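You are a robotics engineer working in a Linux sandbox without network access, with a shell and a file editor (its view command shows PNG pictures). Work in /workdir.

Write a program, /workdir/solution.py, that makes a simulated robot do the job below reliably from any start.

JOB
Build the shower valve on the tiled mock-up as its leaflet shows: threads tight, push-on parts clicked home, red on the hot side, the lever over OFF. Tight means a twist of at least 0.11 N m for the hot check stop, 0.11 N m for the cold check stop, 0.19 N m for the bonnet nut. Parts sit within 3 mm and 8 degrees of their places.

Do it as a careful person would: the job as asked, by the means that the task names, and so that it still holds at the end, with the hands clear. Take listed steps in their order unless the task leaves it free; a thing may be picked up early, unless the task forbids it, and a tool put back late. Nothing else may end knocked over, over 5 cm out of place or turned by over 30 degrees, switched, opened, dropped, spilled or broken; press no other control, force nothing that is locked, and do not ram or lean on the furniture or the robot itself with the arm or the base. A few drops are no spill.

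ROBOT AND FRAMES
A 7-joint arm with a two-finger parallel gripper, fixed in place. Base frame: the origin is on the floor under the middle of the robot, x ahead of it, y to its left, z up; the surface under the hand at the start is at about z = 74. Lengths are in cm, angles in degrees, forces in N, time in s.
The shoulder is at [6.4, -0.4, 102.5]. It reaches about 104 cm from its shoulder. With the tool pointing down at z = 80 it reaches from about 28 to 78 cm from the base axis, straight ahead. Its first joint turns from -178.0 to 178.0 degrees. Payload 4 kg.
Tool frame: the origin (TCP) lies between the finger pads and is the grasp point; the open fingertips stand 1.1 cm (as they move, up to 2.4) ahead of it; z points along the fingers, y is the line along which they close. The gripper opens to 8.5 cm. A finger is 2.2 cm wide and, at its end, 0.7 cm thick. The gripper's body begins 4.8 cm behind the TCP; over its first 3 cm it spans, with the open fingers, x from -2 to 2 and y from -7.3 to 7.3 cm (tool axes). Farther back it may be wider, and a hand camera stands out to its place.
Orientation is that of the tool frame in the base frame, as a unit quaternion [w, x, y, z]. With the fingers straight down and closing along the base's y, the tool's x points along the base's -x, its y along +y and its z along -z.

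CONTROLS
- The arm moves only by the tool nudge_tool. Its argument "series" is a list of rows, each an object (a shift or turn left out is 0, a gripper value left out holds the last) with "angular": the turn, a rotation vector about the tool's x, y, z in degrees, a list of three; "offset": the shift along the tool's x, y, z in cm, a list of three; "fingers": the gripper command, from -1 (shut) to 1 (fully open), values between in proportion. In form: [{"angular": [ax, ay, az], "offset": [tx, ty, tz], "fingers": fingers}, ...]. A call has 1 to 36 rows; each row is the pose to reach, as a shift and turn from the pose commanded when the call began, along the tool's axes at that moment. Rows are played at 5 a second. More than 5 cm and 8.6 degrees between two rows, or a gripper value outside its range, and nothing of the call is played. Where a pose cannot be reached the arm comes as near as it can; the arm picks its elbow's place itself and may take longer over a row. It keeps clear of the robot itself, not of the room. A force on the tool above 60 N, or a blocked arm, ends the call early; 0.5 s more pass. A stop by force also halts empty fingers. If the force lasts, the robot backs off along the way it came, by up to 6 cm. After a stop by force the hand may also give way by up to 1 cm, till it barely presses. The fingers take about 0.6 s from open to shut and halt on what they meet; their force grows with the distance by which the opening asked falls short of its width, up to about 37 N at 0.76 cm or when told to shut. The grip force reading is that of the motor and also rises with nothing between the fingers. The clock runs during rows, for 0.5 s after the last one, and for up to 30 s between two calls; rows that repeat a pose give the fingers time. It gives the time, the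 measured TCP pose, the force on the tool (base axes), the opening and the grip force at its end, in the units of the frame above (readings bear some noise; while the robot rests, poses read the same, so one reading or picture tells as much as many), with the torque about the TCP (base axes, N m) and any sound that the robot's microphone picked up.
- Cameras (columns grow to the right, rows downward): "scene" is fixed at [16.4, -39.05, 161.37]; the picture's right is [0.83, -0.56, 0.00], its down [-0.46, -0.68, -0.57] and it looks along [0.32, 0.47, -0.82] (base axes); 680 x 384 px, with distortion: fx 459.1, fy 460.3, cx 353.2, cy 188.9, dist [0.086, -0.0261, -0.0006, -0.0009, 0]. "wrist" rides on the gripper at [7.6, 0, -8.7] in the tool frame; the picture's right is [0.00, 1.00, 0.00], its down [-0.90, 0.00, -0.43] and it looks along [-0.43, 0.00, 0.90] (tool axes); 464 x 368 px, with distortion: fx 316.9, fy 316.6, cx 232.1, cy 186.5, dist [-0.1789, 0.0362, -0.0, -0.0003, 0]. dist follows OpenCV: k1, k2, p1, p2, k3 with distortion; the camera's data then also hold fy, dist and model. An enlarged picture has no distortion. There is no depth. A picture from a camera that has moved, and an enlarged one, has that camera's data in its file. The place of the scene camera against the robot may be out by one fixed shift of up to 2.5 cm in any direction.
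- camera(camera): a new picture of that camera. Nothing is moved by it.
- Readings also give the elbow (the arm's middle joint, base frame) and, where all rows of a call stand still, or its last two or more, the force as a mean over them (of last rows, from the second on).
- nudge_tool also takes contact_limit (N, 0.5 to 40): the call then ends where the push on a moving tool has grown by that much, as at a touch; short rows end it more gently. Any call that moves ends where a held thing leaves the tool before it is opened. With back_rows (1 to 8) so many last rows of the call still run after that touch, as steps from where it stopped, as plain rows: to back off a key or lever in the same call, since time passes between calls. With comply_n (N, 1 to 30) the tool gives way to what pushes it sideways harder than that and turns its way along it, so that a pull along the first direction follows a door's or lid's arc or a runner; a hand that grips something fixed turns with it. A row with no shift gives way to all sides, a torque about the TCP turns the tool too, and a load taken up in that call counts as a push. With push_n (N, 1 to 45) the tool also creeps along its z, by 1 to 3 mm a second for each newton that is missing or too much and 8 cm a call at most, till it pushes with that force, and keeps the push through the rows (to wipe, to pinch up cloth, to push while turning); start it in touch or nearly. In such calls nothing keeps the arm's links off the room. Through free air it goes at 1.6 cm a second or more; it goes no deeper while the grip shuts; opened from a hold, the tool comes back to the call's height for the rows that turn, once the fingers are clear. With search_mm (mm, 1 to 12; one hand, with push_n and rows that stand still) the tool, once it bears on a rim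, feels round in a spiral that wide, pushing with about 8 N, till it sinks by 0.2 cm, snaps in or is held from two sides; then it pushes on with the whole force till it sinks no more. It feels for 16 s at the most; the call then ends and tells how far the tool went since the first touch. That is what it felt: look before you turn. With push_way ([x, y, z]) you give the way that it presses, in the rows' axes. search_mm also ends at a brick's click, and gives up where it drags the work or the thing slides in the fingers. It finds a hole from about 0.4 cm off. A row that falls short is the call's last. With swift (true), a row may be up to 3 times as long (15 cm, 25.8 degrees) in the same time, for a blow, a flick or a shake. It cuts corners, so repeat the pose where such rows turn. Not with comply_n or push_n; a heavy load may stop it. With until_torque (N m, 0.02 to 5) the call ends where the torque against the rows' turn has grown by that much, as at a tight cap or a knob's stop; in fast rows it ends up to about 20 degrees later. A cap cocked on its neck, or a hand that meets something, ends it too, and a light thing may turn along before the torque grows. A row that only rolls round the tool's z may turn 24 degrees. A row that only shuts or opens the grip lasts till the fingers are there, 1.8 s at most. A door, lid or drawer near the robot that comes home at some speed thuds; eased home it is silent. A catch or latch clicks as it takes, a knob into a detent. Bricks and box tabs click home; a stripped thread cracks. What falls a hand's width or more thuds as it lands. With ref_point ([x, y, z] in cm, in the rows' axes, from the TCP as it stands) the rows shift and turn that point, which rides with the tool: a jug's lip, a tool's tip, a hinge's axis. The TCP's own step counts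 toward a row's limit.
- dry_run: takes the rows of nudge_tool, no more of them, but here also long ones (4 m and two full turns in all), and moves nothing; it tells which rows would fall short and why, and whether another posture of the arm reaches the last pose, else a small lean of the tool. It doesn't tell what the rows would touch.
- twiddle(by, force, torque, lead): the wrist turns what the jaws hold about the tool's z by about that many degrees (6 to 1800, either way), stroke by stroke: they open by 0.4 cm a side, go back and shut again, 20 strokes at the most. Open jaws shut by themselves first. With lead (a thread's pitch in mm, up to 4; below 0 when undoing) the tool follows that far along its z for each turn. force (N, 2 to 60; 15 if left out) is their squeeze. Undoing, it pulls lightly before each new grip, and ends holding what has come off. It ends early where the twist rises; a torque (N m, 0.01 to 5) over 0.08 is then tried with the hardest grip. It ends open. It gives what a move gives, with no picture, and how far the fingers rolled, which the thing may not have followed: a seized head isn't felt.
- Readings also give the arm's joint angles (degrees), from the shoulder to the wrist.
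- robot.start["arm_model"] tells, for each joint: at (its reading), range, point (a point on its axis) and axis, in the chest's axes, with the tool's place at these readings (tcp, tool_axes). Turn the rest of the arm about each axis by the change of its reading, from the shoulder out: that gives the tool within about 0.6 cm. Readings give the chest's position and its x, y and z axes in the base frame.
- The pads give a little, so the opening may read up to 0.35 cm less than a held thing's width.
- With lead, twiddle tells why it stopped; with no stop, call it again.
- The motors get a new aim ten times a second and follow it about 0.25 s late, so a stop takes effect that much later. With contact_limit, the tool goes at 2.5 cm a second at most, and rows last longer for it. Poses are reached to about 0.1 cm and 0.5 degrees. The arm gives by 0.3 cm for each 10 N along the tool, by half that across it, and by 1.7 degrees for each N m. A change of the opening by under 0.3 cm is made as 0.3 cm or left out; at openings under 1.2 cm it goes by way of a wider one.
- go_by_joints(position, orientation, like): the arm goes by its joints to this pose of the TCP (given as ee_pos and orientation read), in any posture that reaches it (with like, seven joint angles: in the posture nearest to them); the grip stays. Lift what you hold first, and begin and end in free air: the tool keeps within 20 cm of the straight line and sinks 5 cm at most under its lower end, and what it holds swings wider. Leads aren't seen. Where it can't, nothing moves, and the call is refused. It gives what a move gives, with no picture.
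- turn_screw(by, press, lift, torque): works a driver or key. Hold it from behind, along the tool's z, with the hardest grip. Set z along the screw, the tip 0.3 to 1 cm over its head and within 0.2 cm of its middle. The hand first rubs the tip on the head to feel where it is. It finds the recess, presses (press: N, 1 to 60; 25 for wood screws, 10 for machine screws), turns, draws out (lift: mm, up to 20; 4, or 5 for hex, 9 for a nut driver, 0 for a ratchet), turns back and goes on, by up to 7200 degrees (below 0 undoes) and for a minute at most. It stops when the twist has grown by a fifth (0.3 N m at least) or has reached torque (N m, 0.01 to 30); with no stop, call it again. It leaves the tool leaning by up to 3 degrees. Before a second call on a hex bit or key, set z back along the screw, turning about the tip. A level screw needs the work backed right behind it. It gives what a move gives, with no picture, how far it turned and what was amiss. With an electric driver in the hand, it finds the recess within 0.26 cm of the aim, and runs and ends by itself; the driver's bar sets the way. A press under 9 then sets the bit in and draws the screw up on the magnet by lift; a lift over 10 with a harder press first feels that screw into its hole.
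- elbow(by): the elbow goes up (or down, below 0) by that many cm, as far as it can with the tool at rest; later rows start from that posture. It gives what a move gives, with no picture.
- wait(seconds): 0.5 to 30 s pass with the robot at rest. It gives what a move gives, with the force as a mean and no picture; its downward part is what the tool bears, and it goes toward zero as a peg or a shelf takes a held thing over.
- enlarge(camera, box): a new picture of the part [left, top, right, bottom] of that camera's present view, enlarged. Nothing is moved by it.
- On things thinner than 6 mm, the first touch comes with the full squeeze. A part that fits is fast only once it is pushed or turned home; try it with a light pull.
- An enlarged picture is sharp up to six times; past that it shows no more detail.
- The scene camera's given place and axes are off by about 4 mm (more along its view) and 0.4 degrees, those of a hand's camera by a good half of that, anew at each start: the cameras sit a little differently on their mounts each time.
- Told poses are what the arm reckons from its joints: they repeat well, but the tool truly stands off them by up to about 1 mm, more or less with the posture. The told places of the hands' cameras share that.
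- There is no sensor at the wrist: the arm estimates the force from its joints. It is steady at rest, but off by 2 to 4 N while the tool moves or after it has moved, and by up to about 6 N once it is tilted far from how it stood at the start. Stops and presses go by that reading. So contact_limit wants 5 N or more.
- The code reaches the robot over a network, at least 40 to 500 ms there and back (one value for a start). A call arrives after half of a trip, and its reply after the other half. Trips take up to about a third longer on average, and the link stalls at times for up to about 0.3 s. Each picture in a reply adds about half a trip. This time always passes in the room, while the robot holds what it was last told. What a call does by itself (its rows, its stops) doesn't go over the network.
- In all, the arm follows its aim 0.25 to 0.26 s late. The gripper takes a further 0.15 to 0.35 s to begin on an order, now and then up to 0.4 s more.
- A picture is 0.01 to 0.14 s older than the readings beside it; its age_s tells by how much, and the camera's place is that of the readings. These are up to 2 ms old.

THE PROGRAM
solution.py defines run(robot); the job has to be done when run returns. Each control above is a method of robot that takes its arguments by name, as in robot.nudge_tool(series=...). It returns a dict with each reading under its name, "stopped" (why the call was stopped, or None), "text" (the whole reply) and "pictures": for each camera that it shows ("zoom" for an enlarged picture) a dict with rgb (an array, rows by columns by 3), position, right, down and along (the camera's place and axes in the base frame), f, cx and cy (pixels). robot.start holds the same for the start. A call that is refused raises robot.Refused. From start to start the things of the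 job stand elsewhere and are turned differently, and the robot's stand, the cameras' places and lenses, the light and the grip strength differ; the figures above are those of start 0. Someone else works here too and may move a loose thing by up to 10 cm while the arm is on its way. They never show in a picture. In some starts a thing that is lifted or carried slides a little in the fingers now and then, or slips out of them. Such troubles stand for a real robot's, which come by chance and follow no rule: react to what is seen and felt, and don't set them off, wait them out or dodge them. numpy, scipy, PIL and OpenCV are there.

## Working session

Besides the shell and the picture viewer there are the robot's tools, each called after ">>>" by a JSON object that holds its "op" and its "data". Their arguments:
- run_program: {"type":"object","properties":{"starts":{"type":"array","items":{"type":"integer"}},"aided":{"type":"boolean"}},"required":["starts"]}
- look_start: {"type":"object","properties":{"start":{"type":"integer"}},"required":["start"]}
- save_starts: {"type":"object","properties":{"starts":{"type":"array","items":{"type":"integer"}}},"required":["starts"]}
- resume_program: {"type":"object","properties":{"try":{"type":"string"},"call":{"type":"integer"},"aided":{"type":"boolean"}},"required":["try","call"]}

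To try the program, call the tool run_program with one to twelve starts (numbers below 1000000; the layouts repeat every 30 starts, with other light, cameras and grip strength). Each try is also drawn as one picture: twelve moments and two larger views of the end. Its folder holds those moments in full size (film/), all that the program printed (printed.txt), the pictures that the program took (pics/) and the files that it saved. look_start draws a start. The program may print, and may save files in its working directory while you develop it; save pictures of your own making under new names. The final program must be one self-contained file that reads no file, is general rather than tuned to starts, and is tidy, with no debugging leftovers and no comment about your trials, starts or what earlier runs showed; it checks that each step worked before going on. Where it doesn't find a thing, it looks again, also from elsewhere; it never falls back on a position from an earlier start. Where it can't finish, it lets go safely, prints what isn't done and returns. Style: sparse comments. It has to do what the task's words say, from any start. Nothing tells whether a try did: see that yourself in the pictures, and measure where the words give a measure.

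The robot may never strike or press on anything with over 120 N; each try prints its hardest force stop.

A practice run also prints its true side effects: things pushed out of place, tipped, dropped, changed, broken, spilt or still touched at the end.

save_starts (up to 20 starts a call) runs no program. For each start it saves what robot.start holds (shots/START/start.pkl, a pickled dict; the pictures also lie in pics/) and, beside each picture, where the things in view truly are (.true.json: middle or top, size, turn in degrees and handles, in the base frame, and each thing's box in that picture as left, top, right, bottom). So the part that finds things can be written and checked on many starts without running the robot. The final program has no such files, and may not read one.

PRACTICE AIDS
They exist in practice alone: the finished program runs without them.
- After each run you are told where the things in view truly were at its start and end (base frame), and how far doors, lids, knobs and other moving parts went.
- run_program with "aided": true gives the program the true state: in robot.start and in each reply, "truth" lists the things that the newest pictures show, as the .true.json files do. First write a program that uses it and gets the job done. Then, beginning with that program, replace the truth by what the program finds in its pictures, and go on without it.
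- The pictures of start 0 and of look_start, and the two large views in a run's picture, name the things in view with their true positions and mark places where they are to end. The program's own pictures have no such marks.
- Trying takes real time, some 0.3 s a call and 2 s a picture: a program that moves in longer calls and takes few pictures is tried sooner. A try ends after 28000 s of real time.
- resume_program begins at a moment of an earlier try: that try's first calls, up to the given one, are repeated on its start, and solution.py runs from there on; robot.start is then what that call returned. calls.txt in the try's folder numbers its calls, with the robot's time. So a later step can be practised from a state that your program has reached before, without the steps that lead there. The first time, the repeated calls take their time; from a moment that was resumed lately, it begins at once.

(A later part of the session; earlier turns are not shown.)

```bash
cd /workdir; cat src/d_arm.py src/e_site.py
```

```text
# ---------------------------------------------------------------- the arm

GIVE_UP, GIVE_OUT = 0.03, 0.013  # cm for each N


def hand_balls(width):
    """Balls (x, y, z, radius) in the tool frame that stand for the hand; the first twelve are the fingertips."""
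    tip, half = fingertip(width), width / 2
    ends = [(x, s * (half + y), tip, 0) for s in (1, -1) for x in (-1.1, 0, 1.1) for y in (0, 0.75)]
    outline = [(0.8, half + 0.4, tip - 1.2, 0.3), (0.7, half + 1.0, tip - 1.4, 0.4), (0.7, half + 1.1, tip - 2.4, 0.5),
               (0.7, half + 1.2, tip - 3.5, 0.7), (1.0, half + 1.5, tip - 5, 1.0), (1.0, 3.9 + 0.28 * width, -5.2, 1.0),
               (0.8, 5.4 + 0.1 * width, -7.2, 1.1), (0.8, 5.0, -9.5, 1.4)]
    links = [(sx * x, sy * y, z, r) for x, y, z, r in outline for sx in (1, -1) for sy in (1, -1)]
    body = [(0, y, -6.8, 2) for y in (-2, 0, 2)] + [(0, 0, z, 4) for z in (-10, -13)]
    wrist = [(0, 0, z, 4.8) for z in (-17, -22, -27, -32)]
    fittings = [(8.3, 0, -10.4, 2), (5.5, 0, -12, 1.3), (6, 2.5, -16.5, 2.5), (6, -2.5, -16.5, 2.5), (-4.3, 0, -11, 2.2)]
    return np.array(ends + links + body + wrist + fittings, float)


def moved(balls, p, R):
    return np.column_stack([balls[:, :3] @ R.T + p, balls[:, 3]])


def block(middle, yaw, half_u, half_v, radius, top):
    """Something in the way, as a rounded box that stands on the bench."""
    return [middle[0], middle[1], *heading(yaw)[:2], half_u, half_v, radius, top]


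def plan_gaps(points, blocks):
    x, y, c, s, half_u, half_v, radius, _ = blocks.T
    dx, dy = points[..., 0, None] - x, points[..., 1, None] - y
    u, v = abs(dx * c + dy * s) - half_u, abs(dy * c - dx * s) - half_v
    return np.hypot(np.maximum(u, 0), np.maximum(v, 0)) + np.minimum(np.maximum(u, v), 0) - radius


def clearances(balls, blocks):
    """The least gap to each block."""
    side, over = plan_gaps(balls, blocks), balls[:, 2, None] - blocks[:, 7]
    gaps = np.hypot(np.maximum(side, 0), np.maximum(over, 0)) + np.minimum(np.maximum(side, over), 0)
    return (gaps - balls[:, 3, None]).min(0)


def lift_needed(balls, blocks, margin):
    """How far the balls have to rise to keep this margin to everything."""
    side, room = np.maximum(plan_gaps(balls, blocks), 0), balls[:, 3, None] + margin
    tops = np.where(side < room, blocks[:, 7] + np.sqrt(np.maximum(room ** 2 - side ** 2, 0)), 0)
    return (np.maximum(tops.max(1), BENCH + room[:, 0]) - balls[:, 2]).max()


class Arm:
    def __init__(self, robot):
        self.robot, self.reply = robot, robot.start
        self.reach = Reach(robot.start)
        self.p, self.R = self.measured()
        self.shift, self.error = np.zeros(3), np.zeros(6)
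        self.load = None
        self.held_width = 0.0
        self.sounds = ""
        self.lens = View(robot.start["pictures"]["wrist"])

    @property
    def width(self):
        return min(max(self.reply["gripper_width"], 0), 8.5)

    def measured(self):
        w, *xyz = self.reply["orientation"]
        return np.array(self.reply["ee_pos"]), Rotation.from_quat([*xyz, w]).as_matrix()

    def call(self, name, **arguments):
        try:
            self.reply = getattr(self.robot, name)(**arguments)
        except self.robot.Refused as refusal:
            raise Trouble(f"{name} was refused: {refusal}") from refusal
        self.sounds += " ".join(line for line in self.reply["text"].splitlines() if line.startswith("heard"))
        log_call(self, name, arguments)  # DBG
        if self.reply["stopped"] or name == "twiddle" or "push_n" in arguments or "out of reach" in self.reply["text"]:
            self.p, self.R = self.measured()
        if self.load is not None and ("left the tool" in str(self.reply["stopped"]) or self.width < self.held_width - 0.7):
            self.load = None
            raise Dropped("the part slipped out of the fingers")
        return self.reply

    def play(self, poses, **options):
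        """Runs through the poses; tells whether a touch that was asked for ended it."""
        while poses:
            count = min(len(poses), 36)
            turns = [rotvec(self.R.T @ R) for _, R in poses[:count]]
            count = next((i + 1 for i, w in enumerate(turns) if np.linalg.norm(w) > 150), count)
            rows = [{"offset": (self.R.T @ (p - self.p)).tolist(), "angular": w.tolist()}
                    for (p, _), w in zip(poses[:count], turns)]
            before = self.p, self.R
            self.p, self.R = poses[count - 1]
            try:
                reply = self.call("nudge_tool", series=rows, **options)
            except Trouble as trouble:
                if not isinstance(trouble, Dropped):
                    self.p, self.R = before
                raise
            if reply["stopped"]:
                if "contact_limit" in options and "as much as was asked" in reply["stopped"]:
                    return True
                if "left the tool" in reply["stopped"]:
                    return self.line(*poses[-1], step=1, **options)
                raise Trouble(reply["stopped"])
            if np.linalg.norm(self.measured()[0] - poses[count - 1][0]) > 0.4:
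                self.p, self.R = self.measured()
                if "out of reach" in reply["text"] and np.linalg.norm(self.p - poses[count - 1][0]) > 1:
                    raise Trouble("the arm fell short of its aim")
            poses = poses[count:]
        return False

    def line(self, p, R=None, step=2.5, rest=0, **options):
        R = self.R if R is None else R
        w = rotvec(R @ self.R.T)
        count = max(1, math.ceil(max(np.linalg.norm(p - self.p) / step, np.linalg.norm(w) / 7)))
        poses = [(self.p + s * (p - self.p), turn(w, s) @ self.R) for s in np.arange(1, count + 1) / count]
        return self.play(poses + poses[-1:] * rest, **options)

    def touch(self, p, step=0.4):
        """Feels its way toward p; tells whether something stopped it. The force reading jumps, so a stop has to repeat."""
        last = None
        for _ in range(6):
            if not self.line(p, step=step, contact_limit=7) or np.linalg.norm(self.p - p) < 0.15:
                return False
            if last is not None and np.linalg.norm(self.p - last) < 0.15:
                break
            last = self.p
        return True

    def push(self, forces):
        """Bears down with each force in turn till something snaps; gives the height reached.

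        The arm gives upward and outward under the load, and the rows take that back.
        """
        outward, upward, last = self.R.T @ heading(self.reach.azimuth(self.p)) * GIVE_OUT, self.R[2] * GIVE_UP, 0
        for force in forces:
            if last and "snap" in self.sounds:
                break
            shift, options = (outward, {"push_n": force, "push_way": (-self.R[2]).tolist()}) if force <= 45 else (outward + upward, {})
            self.call("nudge_tool", series=[{"offset": (shift * (last - force) * s).tolist()} for s in (0.6, 1, 1, 1, 1)], **options)
            last = force
            print("DBG push", force, self.reply["ee_pos"], self.reply["contact_force"], self.sounds)
        z = self.measured()[0][2]
        self.call("nudge_tool", series=[{"offset": ((outward + upward) * last * s).tolist()} for s in (0.5, 1)])
        self.p, self.R = self.measured()
        return z

    def rise(self, z):
        """Straight up; after a push the arm first has to give back what it gave."""
        for _ in range(2):
            if self.p[2] < z - 0.1:
                self.line(at_height(self.p, z), step=1.2)

    def settle(self, p, R):
        """Goes to a pose close by and takes out what the arm misses it by."""
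        self.line(p, R, step=1, rest=1)
        for _ in range(2):
            self.p, self.R = self.measured()
            if np.linalg.norm((self.p - p)[:2]) < 0.05 and np.linalg.norm(rotvec(self.R.T @ R)) < 0.4:
                break
            self.line(p, R, rest=1)

    def fingers(self, width):
        self.call("nudge_tool", series=[{"fingers": float(np.clip(width / 4.25 - 1, -1, 1))}])

    def release(self, width):
        self.load = None
        self.fingers(width)

    def balls(self):
        hand = hand_balls(self.width)
        return hand if self.load is None else np.vstack([hand, np.pad(self.load.skin, ((0, 0), (0, 1)))])

    def ways(self, goal):
        """Ways from here to the goal, the plainest first: round the shoulder, by the joints, drawn in between the ends."""
        reach, here, wrist = self.reach, (self.p, self.R), self.reply["joint angles"][6]
        ends = np.array([[reach.azimuth(p), reach.radius(p), p[2], *hand_angles(R)] for p, R in (here, goal)])
        ends[:, 3] = wrap(ends[:, 3] - ends[:, 0])
        ends[0, 3] += 360 * round((wrist - ends[0, 3]) / 360)
        span = abs(ends[1] - ends[0])
        steps = np.linspace(*ends, 2 + int(max(np.linalg.norm(goal[0] - here[0]) / 2, (span[0] + span[3:].sum()) / 7)))
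        if self.load is not None:
            steps[1:-1, 2] = ends[:, 2].min()
        yield [(at_height(reach.shoulder + radius * heading(azimuth), z), hand_axes(azimuth + roll, tilt, bank))
               for azimuth, radius, z, roll, tilt, bank in steps]
        first, last = reach.joints(*here), reach.joints(*goal)
        first[6] += 360 * round((wrist - first[6]) / 360)
        drawn_in = [[np.array([q[0], lift, 0, elbow, 0, 180 - lift - elbow, np.clip(q[6], -120, 120)]) for q in (first, last)]
                    for lift, elbow in ((40, 90), (25, 100), (20, 85), (40, 60), (10, 85))]
        for between in [[]] + drawn_in:
            postures = [q for a, b in itertools.pairwise([first, *between, last])
                        for q in np.linspace(a, b, 2 + int(abs(b - a) @ (0.6, 0.6, 0, 0.5, 0.15, 0.2, 0.15)))[1:]]
            yield [here] + [reach.pose(q) for q in postures]

    def raised(self, poses, blocks, margin):
        """The way lifted over what stands in it; None if that is out of reach."""
        balls, index = self.balls(), np.arange(len(poses))
        heights = np.array([p[2] + max(lift_needed(moved(balls, p, R), blocks, margin), 0) for p, R in poses])
        heights = (heights - 1.5 * np.maximum(abs(index - index[:, None]) - 2, 0)).max(1)
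        poses = [(at_height(p, z), R) for (p, R), z in zip(poses, heights)]
        return poses if min(self.reach.room(*pose) for pose in poses) > min(self.reach.room(self.p, self.R), 0) - 3 else None

    def travel(self, p, R, blocks, margin=2.0):
        here, goal = (self.p, self.R), (p, R)
        poses = next(filter(None, (self.raised(way, blocks, gap) for gap in (margin, 0.5) for way in self.ways(goal))), None)
        if poses is None:
            raise Trouble("there is no way there")
        poses.append(goal)
        poses = resampled([here] + poses, 3 if self.load is None else 1.8) + [goal]
        turned = np.cumsum([0] + [np.linalg.norm(rotvec(b[1] @ a[1].T)) for a, b in zip(poses, poses[1:])])
        legs = turned * math.ceil(turned[-1] / 100) // (turned[-1] + 1)
        for leg in np.unique(legs):
            self.play([pose for pose, own in zip(poses, legs) if own == leg])
            if abs(self.reply["joint angles"][2]) > 22:
                self.call("elbow", by=30)

    def untangle(self):
        """Brings the arm into the posture that the plans count on."""
        wanted = self.reach.joints(self.p, self.R)
        if abs(wanted[0] - self.reply["joint angles"][0]) > 90:
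            self.call("go_by_joints", position=self.reply["ee_pos"], orientation=self.reply["orientation"], like=wanted.tolist())
            self.p, self.R = self.measured()

    def look(self, site, p=None, size=None):
        """A picture of the hand camera: all of it, or enlarged to show this size round a point."""
        if p is None:
            picture = self.robot.camera(camera="wrist")["pictures"]["wrist"]
        else:
            self.lens.origin, self.lens.axes = self.p + self.R @ LENS, self.R @ LENS_AXES
            half = self.lens.size * np.clip(size / self.lens.pixel(p) / self.lens.size[1], 1 / 6, 1) / 2
            middle = np.clip(self.lens.project(p), half, self.lens.size - half)
            box = np.r_[middle - half, middle + half].round().astype(int).tolist()
            picture = self.robot.enlarge(camera="wrist", box=box)["pictures"]["zoom"]
        view = View(picture).mount(self.shift, self.error)
        view.reading, view.opening, view.site = self.measured()[0], self.width, site
        log_view(self, view, picture)  # DBG
        return view


def resampled(poses, step):
    """The same way in even steps that a row may take."""
    turns = [rotvec(b[1] @ a[1].T) for a, b in zip(poses, poses[1:])]
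    lengths = [max(np.linalg.norm(b[0] - a[0]) / step, np.linalg.norm(w) / 7.5, 1e-6)
               for a, b, w in zip(poses, poses[1:], turns)]
    marks = np.r_[0, np.cumsum(lengths)]
    rows = []
    for mark in np.linspace(0, marks[-1], math.ceil(marks[-1]) + 1)[1:]:
        i = min(np.searchsorted(marks, mark) - 1, len(turns) - 1)
        share = (mark - marks[i]) / lengths[i]
        rows.append((poses[i][0] + share * (poses[i + 1][0] - poses[i][0]), turn(turns[i], share) @ poses[i][1]))
    return rows


def camera_pose(target, distance, yaw, tilt):
    """The hand's pose from which the camera looks straight at the target."""
    R = hand_axes(yaw, tilt)
    return target - R @ (LENS + LENS_AXES[:, 2] * distance), R


# ---------------------------------------------------------------- the bench and plans on it

# Beyond the work place: u, v, half the extent along each, and the height that is kept clear of.
KEEP_OUT = [(0, 73, 25, 30, 10), (35, 78, 17, 30, 28), (0, -88, 60, 30, 21), (70, 0, 30, 110, 40)]


class Site:
    """What is known of the bench. The mock-up's axes: u toward the leaflet, v toward HOT."""

    def __init__(self, middle, yaw):
        self.middle, self.yaw = middle, yaw
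        self.tile, self.leaflet = np.zeros(3), None
        self.loose, self.built = {}, {VALVE: self.seat(VALVE, VALVE.home)}

    def at(self, u, v, z=BENCH):
        return at_height(self.middle + u * heading(self.yaw) + v * heading(self.yaw + 90), z)

    def place(self, points):
        return np.moveaxis((points - self.middle) @ turn(UP, self.yaw)[:, :2], -1, 0)

    def seat(self, kind, foot):
        return Part(kind, self.at(0, kind.side, TILE + foot), turn(UP, self.yaw + 180))

    def twist(self, part):
        """How far a keyed part is turned from the way it should point."""
        return abs(wrap(bearing(part.R[:, 0]) - self.yaw - 180)) * part.kind.keyed

    def seats(self, part):
        kind, off = part.kind, part.p - self.seat(part.kind, 0).p
        return (np.linalg.norm(off[:2]) < 0.35 and kind.home - 0.4 < off[2] < kind.entry + 0.35
                and part.axis[2] > 0.99 and self.twist(part) < 4)

    @property
    def top(self):
        return max(part.hull[:, 2].max() for part in self.built.values())

    @property
    def mockup(self):
        return np.array([block(self.middle, self.yaw, TILE_HALF, TILE_HALF, 0, TILE)])

    def blocks(self, but=None):
        foot, yaw = self.leaflet or (self.at(TILE_HALF + 2, 0), self.yaw)
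        half = LEAFLET_HALF + (1.5 if self.leaflet else 8)
        rows = [block(foot + heading(yaw) * LEAFLET_RUN * (1 + share) / 2, yaw, LEAFLET_RUN * (1 - share) / 2 + 0.3, half, 0,
                      BENCH + LEAFLET_RISE * (share + 1 / 20)) for share in np.arange(20) / 20]
        rows += [*self.mockup, block(self.middle, self.yaw, 1, TILE_HALF + 2.2, 0, TILE - 1.5)]
        rows += [block(self.at(u, v), self.yaw, half_u, half_v, 0, BENCH + height) for u, v, half_u, half_v, height in KEEP_OUT]
        parts = [part for part in (*self.loose.values(), *self.built.values()) if part.kind is not but]
        return np.array(rows + [row for part in parts for row in part.blocks()])

    def levels(self):
        """The heights of the tops that a part could rest on."""
        parts = [*self.built.values()] + [part for part in self.loose.values() if part.kind is PLATE]
        return sorted({BENCH, TILE} | {round(row[7] - 0.1, 1) for part in parts for row in part.blocks()})

    def open_at(self, level, but):
        """A test for the places where a part could rest at this level."""
        blocks = self.blocks(but)
        higher, under = blocks[blocks[:, 7] > level + 0.15], blocks[abs(blocks[:, 7] - level - 0.05) <= 0.1]

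        def test(points):
            coarse = points[::3, ::3]
            free = (plan_gaps(coarse, higher) > 0).all(-1) & ((level == BENCH) | (plan_gaps(coarse, under) < 0).any(-1))
            return free.repeat(3, 0).repeat(3, 1)[:points.shape[0], :points.shape[1]]

        return test

    def free_spots(self, reach, kind, near):
        """Places on the bench with room for the part and the hand, the best first."""
        spots = np.array([self.at(u, v) for u in range(-26, 9, 3) for v in range(-38, 33, 3)])
        gaps = np.minimum(plan_gaps(spots, self.blocks(kind)).min(1) - kind.span / 2, 7)
        costs = [abs(reach.radius(spot) - 56) / 8 + np.linalg.norm(spot - near) / 25 for spot in spots] - gaps
        return spots[np.argsort(costs)[:4]]


def strain(reach, p, R, balls, blocks, margin=1.2):
    """How awkward a pose of the hand is; infinite where it is out of reach or hits something."""
    room = reach.room(p, R)
    if room < 0:
        return math.inf
    balls = moved(balls, p, R)
    gaps = clearances(balls, blocks)
    if gaps.min() < 0.08 or (balls[:, 2] - balls[:, 3]).min() < BENCH + 0.1:
        return math.inf
    roll = wrap(hand_angles(R)[0] - reach.azimuth(p))
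    return 0.004 * max(25 - room, 0) ** 2 + 2 * (np.maximum(1 - gaps / margin, 0) ** 2).sum() + 0.002 * abs(roll)


def lean_cost(tilt):
    """Leaning costs more with the camera on the low side."""
    return abs(tilt) / 30 + (tilt / (80 if tilt > 0 else 50)) ** 2


def vantage(reach, site, target, distance, along=None):
    """A pose of the open hand from which the camera sees the target: from above, or slanting along a way."""
    blocks, balls, poses = site.blocks(), hand_balls(8.5), []
    for yaw, tilt, extra in itertools.product(range(0, 360, 20), (-24, -10, 0, 12, 25, 38, 50, 62, 74), (0, 6)):
        p, R = camera_pose(target, distance + extra, site.yaw + yaw, tilt)
        sight = R @ LENS_AXES[:, 2]
        line = np.pad(target - np.outer(np.linspace(3, distance, 20), sight), ((0, 0), (0, 1)))
        hidden = target[2] < TILE and clearances(line, site.mockup).min() < 1.5
        slant = math.degrees(math.acos(min(-sight[2], 1)))
        wish = abs(slant - 15) / 25 if along is None else 5 * abs(abs(sight @ along) - 0.65)
        poses.append((wish + 3 * hidden + extra / 10, p, R))
    best = (math.inf,)
    for cost, p, R in sorted(poses, key=lambda pose: pose[0]):
        if cost < best[0]:
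            best = min(best, (cost + strain(reach, p, R, balls, blocks, 3), p, R), key=lambda pose: pose[0])
    if len(best) == 1:
        raise Trouble("there is no place to look from")
    return best[1:]


@dataclass
class Grasp:
    p: np.ndarray
    R: np.ndarray
    held: Part       # in the hand's axes
    width: float
    opening: float
    away: np.ndarray  # the way out


def holds(line, width, opening, limits):
    """Where in the hand the middle of a line to be gripped lies best, also off to either side, and how good that is.

    The fingertips stay beyond each limit, a plane given by its normal and its level from that middle.
    """
    tip = fingertip(width)
    across, depth = (a.ravel() for a in np.meshgrid(np.linspace(-1.2, 1.2, 25), np.arange(-0.9, 1.6, 0.05)))
    places = np.column_stack([across, 0 * across, tip - depth])
    points = places[:, None] + np.linspace(-0.5, 0.5, 21)[:, None] * line
    length = ((abs(points[..., 0]) < 1.05) & (points[..., 2] < tip - 0.05)).mean(1) * np.linalg.norm(line)
    tips = np.vstack([hand_balls(w)[:12, :3] for w in (width, opening)])
    free = length > 0.25
    for normal, level in limits:
        free &= (tips @ normal).min() - places @ normal >= level
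    merit = np.minimum(length, 1.7) - 0.2 * abs(across) + 0.05 * depth
    choices = [(free, 0), (free & (across > 0.55), 2), (free & (across < -0.55), 2)]
    return [(places[some][merit[some].argmax()], merit[some].max() - loss) for some, loss in choices if some.any()]


def grasps(part, limit):
    """Ways to take the part that keep the fingertips beyond a plane in its axes, with their costs, the cheapest first."""
    kind, slanted, rows = part.kind, part.slanted, []
    grips = [(*grip, False) for grip in kind.grips]
    if abs(part.axis[2]) < 0.2 and kind.height < 6 and not kind.keyed and limit[0][2] < 0.5:
        grips.append((0, kind.height, kind.height, 0, True))
    banks = (0, 8, -8, 15, -15, 22, -22, 28, -28) if slanted or kind.keyed else (0,)
    tilts = (0, 8, -8, 16, -16, 24, -24, 32, -32, 40, -40, 48, -48, 55, 62)
    for (rank, (low, high, width, wall, ends)), tilt, bank, spare in itertools.product(enumerate(grips), tilts, banks, (1.5, 0.7)):
        if ends and bank:
            continue
        middle, known = part.p + part.axis * (low + high) / 2, {}
        for yaw in bearing(part.axis) + 90 * ends + np.array([0, 180]) if slanted else range(0, 360, 10):
            R, level = hand_axes(yaw, tilt, bank), hand_axes(yaw, tilt)
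            axes = level.T @ part.squared_to(level).R
            key = yaw if slanted else 0
            if key not in known:
                line = axes[:, 0] * kind.radius if ends else axes[:, 2] * (high - low)
                limits = [(R[2], part.hull[:, 2].min() + 0.2 - middle[2]), (axes @ limit[0], limit[1] - limit[0][2] * (low + high) / 2)]
                limits += [(-wall * axes[:, 2], (low - high) / 2)]
                known[key] = holds(line, width, width + spare, limits)
            for place, merit in known[key]:
                held = Part(kind, place - axes[:, 2] * (low + high) / 2, axes)
                cost = lean_cost(tilt) + abs(bank) / (8 if slanted else 3) + rank + (spare < 1) + 2 - merit
                rows.append((cost, Grasp(middle - R @ place, R, held, width, width + spare, R @ level[2])))
    return sorted(rows, key=lambda row: row[0])


def awkward_grasp(reach, site, part):
    """Any pinch that gets a cornered part out; the jaws may turn it as they close."""
    kind, blocks, best = part.kind, site.blocks(part.kind), (math.inf,)
    skin = part.skin
    level, middle = skin[:, 2].min(), skin.mean(0)
    heights = {level + 0.25, max(level + 0.25, middle[2] - 0.5)}
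    for yaw, tilt, bank in itertools.product(range(0, 360, 15), (0, 4, -4, 9, -9, 16, -16, 26, -26, 40), (0, 14, -14, 28, -28)):
        R = hand_axes(site.yaw + yaw, tilt, bank)
        for across, height in itertools.product(np.linspace(-1, 1, 11) * (kind.span / 2 + 0.3), heights):
            tip = at_height(middle + across * heading(site.yaw + yaw), height + 1.1 * abs(R[2, 0]) + 2 * abs(R[2, 1]))
            x, y, z = ((skin - tip) @ R).T
            near, firm = y[(abs(x) < 1.3) & (z < 0.2)], y[(abs(x) < 1) & (z < -0.15)]
            if len(firm) < 6 or np.ptp(near) > 7.7:
                continue
            width, opening = np.ptp(firm) + 0.01, np.ptp(near) + 0.8
            cost = 20 * np.ptp(y[abs(x) < 2.5]) / width + 3 * abs(across) / kind.span + lean_cost(tilt) + abs(bank) / 10
            p = tip + R @ (0, (near.max() + near.min()) / 2, -fingertip(width))
            if cost < best[0] and reach.room(p + 4 * UP, R) > 0:
                cost += strain(reach, p, R, np.vstack([hand_balls(opening), hand_balls(width)]), blocks)
                grasp = Grasp(p, R, part.into(p, R), width, opening, R @ hand_axes(0, tilt)[2])
                best = min(best, (cost, grasp), key=lambda row: row[0])
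    if len(best) == 1:
        raise Trouble("the hand cannot take it where it lies")
    return best[1]


def hand_for(held, goal):
    R = goal.R @ held.R.T
    return goal.p - R @ held.p, R


def setting(reach, site, held, width, rest, spots, slack=0.0):
    """The best goal for the held part, on its seat or, with a rest, on one of the spots: its cost and the goal."""
    kind = held.kind
    blocks, balls, best = site.blocks(kind), hand_balls(width + 0.8), (math.inf, None)
    goals = [kind.resting(rest, spot, 0, BENCH) for spot in spots] if rest else [site.seat(kind, kind.entry)]
    for goal, spin in itertools.product(goals, [0] if kind.keyed and not rest else range(0, 360, 15)):
        goal = goal.shifted(0, UP * spin)
        p, R = hand_for(held, goal)
        if abs(R[2, 1]) < 0.1 + slack and R[2, 2] < 0.05 + slack and reach.room(p + UP * 7, R) > 0:
            radial = abs(goal.axis @ heading(reach.azimuth(goal.p)))
            cost = strain(reach, p + UP * slack, R, balls, blocks) + lean_cost(hand_angles(R)[1]) + 3 * radial
            best = min(best, (cost, goal), key=lambda row: row[0])
    return best


def plan_move(reach, site, part):
    """How to take the part, and how to set it down on the bench first where it cannot go straight to its seat."""
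    kind, spots = part.kind, site.free_spots(reach, part.kind, part.middle)
    blocks = np.vstack([site.blocks(kind), *part.blocks(1)])
    ways = [None, UPRIGHT] if part.axis[2] > 0.7 else [None, UPRIGHT, kind.lying] if part.axis[2] > -0.7 else [kind.lying]
    best = (math.inf,)
    for rank, rest in enumerate(ways):
        resting, known = rest and kind.resting(rest, np.zeros(3), 0, 0), {}
        if best[0] < 7 * rank:
            break
        for cost, grasp in grasps(part, (resting.R[2], 0.2 - resting.p[2]) if rest else (UP, kind.floor)):
            cost += 7 * rank
            if cost < best[0] and reach.room(grasp.p + 4 * grasp.away, grasp.R) > 0:
                cost += strain(reach, grasp.p, grasp.R, np.vstack([hand_balls(grasp.opening), hand_balls(grasp.width)]), blocks)
                if cost < best[0]:
                    key = tuple(np.r_[grasp.held.R.ravel(), grasp.held.p].round(1))
                    if key not in known:
                        known[key] = setting(reach, site, grasp.held, grasp.width, rest, spots)[0]
                    best = min(best, (cost + known[key], grasp, rest), key=lambda row: row[0])
    return best[1:] or (awkward_grasp(reach, site, part), AS_HELD)
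```

```bash
cd /workdir; cat src/f_job.py
```

```text
# ---------------------------------------------------------------- the job

SEARCH_ORDER = [PLATE, CARTRIDGE, NUT, RING, HOT_STOP, COLD_STOP, CAP, LEVER, SLEEVE, SPLINE]
SURVEY = [(8, -30), (-22, -30), (-22, -2), (-20, 26), (10, 26), (8, -3)]
WIDER_SURVEY = [(-8, 34), (-8, 10), (-32, 12), (-32, -16), (-8, -18), (-8, -46), (20, -40), (16, -14), (18, 14), (22, 36)]
GOOD = 0.33  # the score of a fit
FAINT, SURE = 0.2, 0.44  # its soundness


class Job:
    def __init__(self, robot):
        self.robot, self.arm = robot, Arm(robot)
        self.reach = self.arm.reach
        self.site = None
        self.checked, self.missed = [], []

    def go(self, p, R, margin=2.0):
        held = self.arm.load and self.arm.load.kind
        self.arm.travel(p, R, self.site.blocks(held), margin)

    def view_from(self, pose, target=None, size=None):
        self.go(*pose)
        if self.arm.width < 8.2:
            self.arm.fingers(8.5)
        return self.arm.look(self.site, target, size)

    def close_view(self, part, along=None):
        span = part.kind.span
        return self.view_from(vantage(self.reach, self.site, part.middle, max(20, 1.7 * span), along), part.middle, span + 5)

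    def overview(self, target):
        pose = camera_pose(target, 42, self.site.yaw, LENS_TILT)
        if strain(self.reach, *pose, hand_balls(8.5), self.site.blocks(), 3) > 2:
            pose = vantage(self.reach, self.site, target, 38)
        return self.view_from(pose)

    # -------- finding things

    def find_mockup(self):
        arm, scene = self.arm, View(self.robot.start["pictures"]["scene"])
        arm.rise(103)
        arm.untangle()
        score, middle, yaw = spot_mockup(scene)
        aims = [middle] * int(score > 0.5) + [at_height(self.reach.shoulder + 58 * heading(a), TILE) for a in (0, -45, 45)]
        for aim in aims:
            try:
                arm.travel(*camera_pose(aim, 34, self.reach.azimuth(aim) + 90, 0), Site(aim, 0).mockup)
                score, middle, yaw = spot_mockup(arm.look(None))
                if score > 0.6:
                    return self.calibrate(middle, yaw)
            except Trouble as trouble:
                print(f"looking for the mock-up: {trouble}")
        raise GiveUp("the mock-up was not found")

    def calibrate(self, middle, yaw):
        arm, self.site = self.arm, Site(middle, yaw)
        TAG[0] = "calib"  # DBG
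        views = [self.view_from(camera_pose(self.site.at(u, v, TILE), distance, yaw + roll, tilt))
                 for u, v, distance, roll, tilt in [(0, 0, 26, 90, 0), (1, 9, 15, 90, 0), (1, -9, 15, 90, 0), (-4, -14, 36, 0, 20),
                                                    (0, 0, 24, 0, 0), (-4, 14, 36, 0, 20), (1, 9, 15, -90, 0), (1, -9, 15, -90, 0)]]
        middle, yaw, arm.shift, arm.error = fit_mockup(views, middle, yaw)
        pickle.dump((middle, yaw, arm.shift, arm.error), open("mock.pkl", "wb"))  # DBG
        self.site = Site(middle, yaw)
        spots = np.array([self.site.at(u, v, TILE) for u in (-6, 6) for v in (-6, -3, 3, 6)])
        self.site.tile = np.median([sample(view.log, view.project(spots)) for view in views[3:6]], axis=(0, 1))

    def candidates(self, view, kind, rests, levels):
        found = [part for level in levels for rest in rests
                 for part in sightings(view, kind, rest, level, self.site.open_at(level, kind))]
        return [part for part in found if not self.ruled_out(part)]

    def all_candidates(self, view, kind, levels):
        found = self.candidates(view, kind, kind.rests, levels)
        if kind is PLATE and all(part.score < 1.5 * GOOD for part in found):
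            found += leaning_plates(view)
        return found

    def ruled_out(self, part):
        others = [other for other in self.site.loose.values() if other.kind not in (part.kind, PLATE)]
        return any(np.linalg.norm(other.middle - part.middle) < np.clip(0.7 * (other.kind.radius + part.kind.radius), 1.6, 2.5)
                   for other in others + self.checked)

    def survey(self):
        """Looks over the bench for the leaflet and the parts, and closer at those that are not plain to see."""
        site, unsure = self.site, []
        TAG[0] = "survey"  # DBG
        views = [self.overview(site.at(u, v)) for u, v in SURVEY]
        site.leaflet = find_leaflet(views, site.middle, site.yaw)

        def best_place(kind):
            found = [part for view in views for part in self.candidates(view, kind, kind.rests[:1], [BENCH])]
            return max(found, default=None, key=lambda part: part.score * sum(
                other.score ** 2 for other in found if np.linalg.norm(other.middle - part.middle) < 1))

        for kind in SEARCH_ORDER:
            part = best_place(kind)
            log_part("survey", kind, part)  # DBG
            if part and (part.score > 1.5 * GOOD or part.evidence > 12):
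                site.loose[kind] = part
            else:
                unsure.append(kind)
        site.loose.update((kind, part) for kind in unsure if (part := best_place(kind)))
        for kind in unsure:
            try:
                self.locate(kind, site.middle)
            except (GiveUp, Trouble) as trouble:
                print(f"survey: {trouble}")

    def inspect(self, guess):
        """Two close looks at where the part should be; gives it as it lies there, or None."""
        kind, level = guess.kind, min(self.site.levels(), key=lambda z: abs(z - guess.hull[:, 2].min()))
        TAG[0] = "inspect " + kind.name  # DBG
        views = [self.close_view(guess)]

        def turned(part, rests, step):
            return [match_resting(views, kind.resting(rest, part.middle, yaw, level), 1.0, 1)
                    for rest in rests for yaw in range(0, 360, step if rest[0] % 180 or kind.keyed else 360)]

        found = self.all_candidates(views[0], kind, [level]) + [match_resting(views, guess, 0.6)]
        if level > BENCH or guess.leans:
            found.append(match_free(views, guess, 1, 30))
        part = likeliest(found)
        log_part("first", kind, part, found)  # DBG
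        if part.score > 0.6 * GOOD and (kind.span < 8 or part.score < 1.5 * GOOD and kind is not PLATE):
            found += turned(part, kind.rests, 45 if kind.span < 8 else 30)
            part = likeliest(found)
        if part.score < 0.8 * GOOD:
            return None
        views.append(self.close_view(part, part.axis))
        found = [other for other in found if np.linalg.norm(other.middle - part.middle) < 2 and other.score > 0.4 * part.score]
        found = [match_resting(views, other, 0.6, 1) for other in distinct(found)]
        part = likeliest(found)
        if level > BENCH or part.leans or part.score < 1.5 * GOOD:
            found += turned(part, [(tip, 0) for tip in (30, 60, 120, 150) if kind.span < 8], 60)
            leaning = likeliest(match_free(views, other, 2.5, 30) for other in distinct(found)[:3])
            found.append(leaning)  # DBG
            if part.leans or leaning.evidence > 1.15 * part.evidence + 2 and np.abs(leaning.hull - part.hull)[:, 2].max() > 0.4:
                part = leaning
        log_part("inspect", kind, part, found)  # DBG
        print("DBG soundness", round(soundness(views, part), 2))
        plain = part.score > GOOD * (1.2 if part.leans else 1) and part.middle[2] > BENCH + 0.3
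        return replace(part, views=tuple(views)) if plain else None

    def misses(self, part):
        return sum(other.kind is part.kind and np.linalg.norm(other.middle - part.middle) < 3 for other in self.missed)

    def belief(self, part):
        """How far a fit is believed; each failed try at taking it there counts against it."""
        return soundness(part.views, part) - 0.06 * self.misses(part)

    def locate(self, kind, near):
        """Finds the part: where it was last, then round about there, then all over the bench."""
        site, self.checked = self.site, []
        last = site.loose.get(kind)
        part = last and self.inspect(last)
        expected = part and np.linalg.norm(part.middle - last.middle) < 2 and self.misses(part) < 2
        if not (expected or part and self.belief(part) > SURE):
            site.loose.pop(kind, None)
            near = at_height(last.middle if last else near, BENCH)
            aims = [near]
            for places in (SURVEY, WIDER_SURVEY):
                aims += sorted((site.at(u, v) for u, v in places), key=lambda p: np.linalg.norm(p - near))
            part = self.search(kind, aims, [part] if part else [])
        site.loose[kind] = part
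        return part

    def search(self, kind, aims, fits):
        """Looks at one place after another; the longer that goes on, the less plain a fit has to be."""
        for count, aim in enumerate(aims):
            try:
                TAG[0] = "search " + kind.name  # DBG
                found = self.all_candidates(self.overview(aim), kind, self.site.levels())
                TAG[0] = "zoom " + kind.name  # DBG
                found = [match_resting([self.arm.look(self.site, guess.middle, kind.span + 5)], guess, 0.6)
                         for guess in distinct(found)[:4] if guess.score > 0.7 * GOOD]
                for guess in distinct(found):
                    log_part("sight", kind, guess)  # DBG
                    if guess.score > 0.9 * GOOD and not self.ruled_out(guess):
                        part = self.inspect(guess)
                        if part and self.belief(part) > SURE:
                            return part
                        fits += [part] if part else []
                        self.checked.append(part or guess)
            except Trouble as trouble:
                print(f"looking for the {kind.name}: {trouble}")
                self.back_off()
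            if any(self.belief(part) > SURE - 0.01 * count for part in fits):
                break
        if not any(self.belief(part) > FAINT for part in fits):
            raise GiveUp(f"the {kind.name} was not found")
        return max(fits, key=self.belief)

    # -------- moving parts

    def pick(self, part):
        """Takes the part; tells how it is to be set down first, if it cannot go straight to its seat."""
        arm, kind = self.arm, part.kind
        self.missed.append(part)
        grasp, rest = plan_move(self.reach, self.site, part)
        tips = moved(hand_balls(grasp.opening), grasp.p, grasp.R)[:12, 2].min()
        back = grasp.away * (part.hull[:, 2].max() + 1.2 - tips) / grasp.away[2]
        self.go(grasp.p + back, grasp.R, margin=1.0)
        arm.fingers(grasp.opening)
        TAG[0] = "hover " + kind.name  # DBG
        view = arm.look(self.site, part.middle, kind.span + 3)
        seen = match_resting([view, *part.views], part, 0.3)
        there, nearby = match_resting([view], seen, 0.05, 0), match_resting([view], seen, 1.5)
        log_part("hover", kind, seen, [there, nearby, nearby, replace(nearby, evidence=99)])  # DBG
        moved_on = np.linalg.norm(nearby.middle - seen.middle) > 0.4 and nearby.score > max(there.score + 0.15, GOOD)
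        if moved_on or there.score < 0.5 * GOOD + 0.15 * part.score:
            raise Trouble("it is not where it was")
        swing = turn(UP, bearing(seen.axis) - bearing(part.axis) if part.slanted else 0)
        p, R, part = seen.middle + swing @ (grasp.p - part.middle), swing @ grasp.R, seen
        arm.settle(p + back, R)
        if arm.touch(p, step=0.5):
            raise Trouble("the fingers met something on their way down")
        arm.settle(p, R)
        arm.fingers(0)
        if arm.width < 0.5 or rest != AS_HELD and abs(arm.width - grasp.width + 0.05) > 0.35:
            raise Trouble(f"the jaws closed to {arm.width:.1f} cm")
        arm.load, arm.held_width, arm.sounds = grasp.held, arm.width, ""
        if kind.keyed and rest != AS_HELD:
            spin = angle_about(grasp.held.axis, grasp.held.R[:, 0], part.into(p, R).R[:, 0])
            arm.load = grasp.held.shifted(0, grasp.held.axis * spin)
        del self.site.loose[kind]
        self.missed = []
        if arm.line(arm.p + UP * 2.5, step=0.8, contact_limit=30):
            self.let_go()
            raise Trouble("it does not lift")
        return rest

    def see_load(self):
        """Measures how the part sits in the fingers; tells whether it has shifted there."""
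        arm, held = self.arm, self.arm.load
        TAG[0] = "held " + held.kind.name  # DBG
        view = arm.look(self.site, held.out_of(arm.p, arm.R).middle, held.kind.span + 3.5)
        part, jaws = held.out_of(*view.tool), view.tool[1][:, 1]
        across = unit(np.cross(jaws, part.middle - view.origin))
        frame, spin = np.array([across, jaws, np.cross(across, jaws)]), [part.axis * 10] * held.kind.keyed
        near = match([view], part, frame * [[0.3], [0.1], [0.08]], [jaws * 3] + spin)
        far = match([view], part, frame * [[1.8], [0.1], [1.5]], [jaws * 35] + spin, starts=5)
        log_held(held, view, near.into(*view.tool), far.into(*view.tool))  # DBG
        slid = np.linalg.norm(far.middle - part.middle) > 0.35 or far.axis @ part.axis < 0.997
        seen = far if slid and far.evidence > 1.15 * near.evidence + 0.5 else near
        if seen.score > 0.8 * GOOD:
            arm.load = seen.into(*view.tool)
        return np.abs(arm.load.hull - held.hull).max() > 0.35

    def foot(self):
        return self.arm.load.out_of(*self.arm.measured()).p[2]

    def lower(self, goal, lift):
        """Brings the held part over the goal and lowers it from there till it touches."""
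        p, R = hand_for(self.arm.load, goal)
        self.arm.settle(p + UP * lift, R)
        self.arm.touch(p - UP * 0.25, step=0.3)

    def let_go(self):
        arm = self.arm
        part = self.site.loose[arm.load.kind] = arm.load.out_of(*arm.measured())
        arm.release(arm.held_width + 0.9)
        return part

    def goal(self, rest):
        arm = self.arm
        spots = self.site.free_spots(self.reach, arm.load.kind, arm.p)
        goals = (setting(self.reach, self.site, arm.load, arm.held_width, rest, spots, slack)[1] for slack in (0, 0.35))
        return next((goal for goal in goals if goal), None)

    def set_down(self, rest):
        """Puts the held part on the bench: in this rest if the hand allows it, else in another or just as it is held."""
        arm, kind = self.arm, self.arm.load.kind
        for _ in range(3):
            goal = rest != AS_HELD and (self.goal(rest) or self.goal(UPRIGHT) or self.goal(kind.lying))
            if not goal:
                spot = self.site.free_spots(self.reach, kind, arm.p)[0]
                goal = arm.load.out_of(spot + UP * arm.balls()[:, 2].max(), hand_axes(self.reach.azimuth(spot)))
            p, R = hand_for(arm.load, goal)
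            self.go(p + UP * 2, R, margin=1.5)
            if rest == AS_HELD or not self.see_load():
                break
        self.lower(goal, 2)
        self.let_go()
        arm.line(arm.p + UP * (kind.height + 1), step=1.5)

    def bring_over_seat(self, lift):
        """Gives the goal that the part then hangs over; None if the hand holds it in a way that does not allow that."""
        arm, site = self.arm, self.site
        for _ in range(3):
            goal = self.goal(None)
            if goal is None:
                break
            p, R = hand_for(arm.load, goal)
            p, (u, v) = p + UP * lift, site.place(arm.p)
            beside = p + heading(site.yaw) * math.copysign(8, u)
            if PLATE not in site.built and max(abs(u), abs(v)) > TILE_HALF and arm.load.kind.span < 4:
                if strain(self.reach, beside, R, arm.balls(), site.blocks()) < 2:
                    self.go(beside, R, margin=1.5)
            self.go(p, R, margin=0.9)
            if not self.see_load():
                break
        return goal

    def set_in(self):
        """Sets the held part on its seat and lets go; False if it does not go in."""
        arm, site, kind = self.arm, self.site, self.arm.load.kind
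        entry, clear = TILE + kind.entry, site.top + 1.0
        for reach in (3, 4, 5):
            goal = self.bring_over_seat(clear - entry)
            if goal is None:
                return False
            self.lower(goal, clear - entry)
            print("DBG short", round(self.foot() - entry, 2), arm.sounds)
            if self.foot() > entry + 0.3:
                arm.call("nudge_tool", series=[{"offset": [0, 0, 0]}] * 3, push_n=14, search_mm=reach, push_way=(-arm.R[2]).tolist())
                print("DBG searched", round(self.foot() - entry, 2), arm.sounds)
            if self.foot() <= entry + 0.3:
                self.let_go()
                return True
            arm.rise(arm.p[2] + clear - self.foot())
        return False

    # -------- making parts fast

    def stand_over(self, kind, opening, tips):
        """The upright hand's pose over the seated part, with its fingertips at this height when at this opening."""
        site = self.site
        p = at_height(site.seat(kind, 0).p, tips + fingertip(opening))
        blocks, now = np.vstack([site.blocks(kind), *site.built[kind].blocks(1)]), hand_angles(self.arm.R)[0]
        yaw = min(now + np.arange(-180, 180, 15),
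                  key=lambda a: abs(a - now) / 200 + strain(self.reach, p, hand_axes(a), hand_balls(opening), blocks))
        return p, hand_axes(yaw)

    def hover(self, p, R, opening):
        arm, p = self.arm, at_height(p, self.site.top + 3.2)
        arm.rise(p[2])
        self.go(p, R, margin=0.5)
        if abs(arm.width - opening) > 0.3:
            arm.fingers(opening)
        arm.settle(p, R)

    def screw(self, kind, by, torque):
        """Turns the seated part; tells whether the twist rose to the torque."""
        arm, width = self.arm, kind.grips[0][2]
        p, R = self.stand_over(kind, width, TILE + kind.entry + kind.floor + 0.3)
        if np.linalg.norm(rotvec(R @ arm.R.T)) > 6 or np.linalg.norm(arm.p - p) > 1.5:
            self.hover(p, R, width + 1.2)
            if arm.touch(p, step=0.5):
                raise Trouble("the fingers met something on their way down")
        arm.settle(p, R)
        for _ in range(3):
            reply = arm.call("twiddle", by=by, lead=math.copysign(1.5, by), torque=torque)
            print("DBG twiddle", round(p[2] - arm.p[2], 2), reply["stopped"], reply["text"].splitlines()[-1][:200])
            if reply["stopped"] or by < 0:
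                break
        if arm.width < width + 0.4:
            arm.fingers(width + 0.9)
        arm.rise(self.site.top + 3.2)
        return "rose to the torque" in str(reply["stopped"])

    def press(self, kind, forces):
        """Feels for the seated part with the fingertips and bears on it; gives the height of its foot over the tile."""
        arm, (opening, height) = self.arm, kind.press
        p, R = self.stand_over(kind, opening, TILE + kind.entry + height + 0.6)
        self.hover(p, R, opening)
        above = TILE + height + fingertip(arm.width)
        arm.touch(at_height(p, above + kind.home - 0.7), step=0.3)
        foot = arm.measured()[0][2] - above
        print("DBG touch", round(foot, 2))
        if forces and kind.home - 0.4 < foot < kind.entry + 0.45:
            foot = arm.push(forces) - above
            print("DBG foot", round(foot, 2))
        arm.rise(self.site.top + 3.2)
        return foot

    def fasten(self, kind):
        """Screws or presses the seated part home and checks that it is there."""
        arm, site = self.arm, self.site
        site.built[kind] = site.seat(kind, kind.entry)
        del site.loose[kind]
        if kind.keyed:
            arm.rise(site.top + 3.2)
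            TAG[0] = "twist " + kind.name  # DBG
            seen = match_resting([self.close_view(site.built[kind])], site.built[kind], 0.6)
            log_part("twist", kind, seen)  # DBG
            if seen.score > GOOD and site.twist(seen) > 4.5:
                raise Trouble(f"it is turned by {site.twist(seen):.0f} degrees")
        tight = not kind.torque or self.screw(kind, 1500, kind.torque)
        foot = self.press(kind, () if kind.torque else (15, 25, 35, 45, 54) if kind.clicks else (10, 20))
        home = abs(foot - kind.home) < 0.25
        if kind.torque and not (tight and home):
            if foot < kind.entry + 0.4:
                self.screw(kind, -1200, 2 * kind.torque)
            raise Trouble("it did not come tight at its place")
        if not home or kind.clicks and "snap" not in arm.sounds:
            raise Trouble("it did not go home")
        site.built[kind] = site.seat(kind, kind.home)

    def back_off(self):
        arm = self.arm
        arm.p, arm.R = arm.measured()
        try:
            if arm.load is None and arm.reply["grip_force"] > 5 and arm.width > 0.5:
                arm.fingers(arm.width + 1)
            if self.reach.room(arm.p + 4 * UP, arm.R) > 0:
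                arm.rise(arm.p[2] + 4)
        except Trouble as trouble:
            print(f"backing off: {trouble}")

    def install(self, kind):
        arm, site, near, tries_on_seat = self.arm, self.site, self.site.middle, 0
        for _ in range(14):
            try:
                if arm.load is not None:
                    self.set_down(UPRIGHT)
                part = self.locate(kind, near)
                if tries_on_seat > 1 or not site.seats(part):
                    rest, tries_on_seat = self.pick(part), 0
                    if rest or not self.set_in():
                        self.set_down(rest or UPRIGHT)
                        continue
                tries_on_seat += 1
                return self.fasten(kind)
            except Trouble as trouble:
                print(f"{kind.name}: {trouble}")
                near = arm.measured()[0]
                if kind in site.built:
                    site.loose[kind] = site.built.pop(kind)
                self.back_off()
        raise GiveUp(f"the {kind.name} would not go in")

    def withdraw(self):
        """Puts down what is still held and takes the hand away from the work."""
        arm = self.arm
        for _ in range(2):
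            try:
                if arm.load is not None:
                    self.set_down(UPRIGHT)
                if self.site:
                    p = self.site.at(-18, 0, 104)
                    self.go(p, hand_axes(self.reach.azimuth(p)))
                return
            except Trouble as trouble:
                print(f"withdrawing: {trouble}")
                self.back_off()


def run(robot):
    robot = Spy(robot)  # DBG
    job, to_do = Job(robot), list(STEPS)
    try:
        job.find_mockup()
        job.survey()
        while to_do:
            print("DBG ==", to_do[0].name, job.arm.reply["time_s"])
            job.install(to_do[0])
            to_do.pop(0)
    except Exception as reason:
        import traceback; print("DBG", traceback.format_exc())  # DBG
        print(f"Stopped: {reason}. Not done: {', '.join(kind.name for kind in to_do)}.")
    else:
        print("The valve is built.")
    job.withdraw()
```

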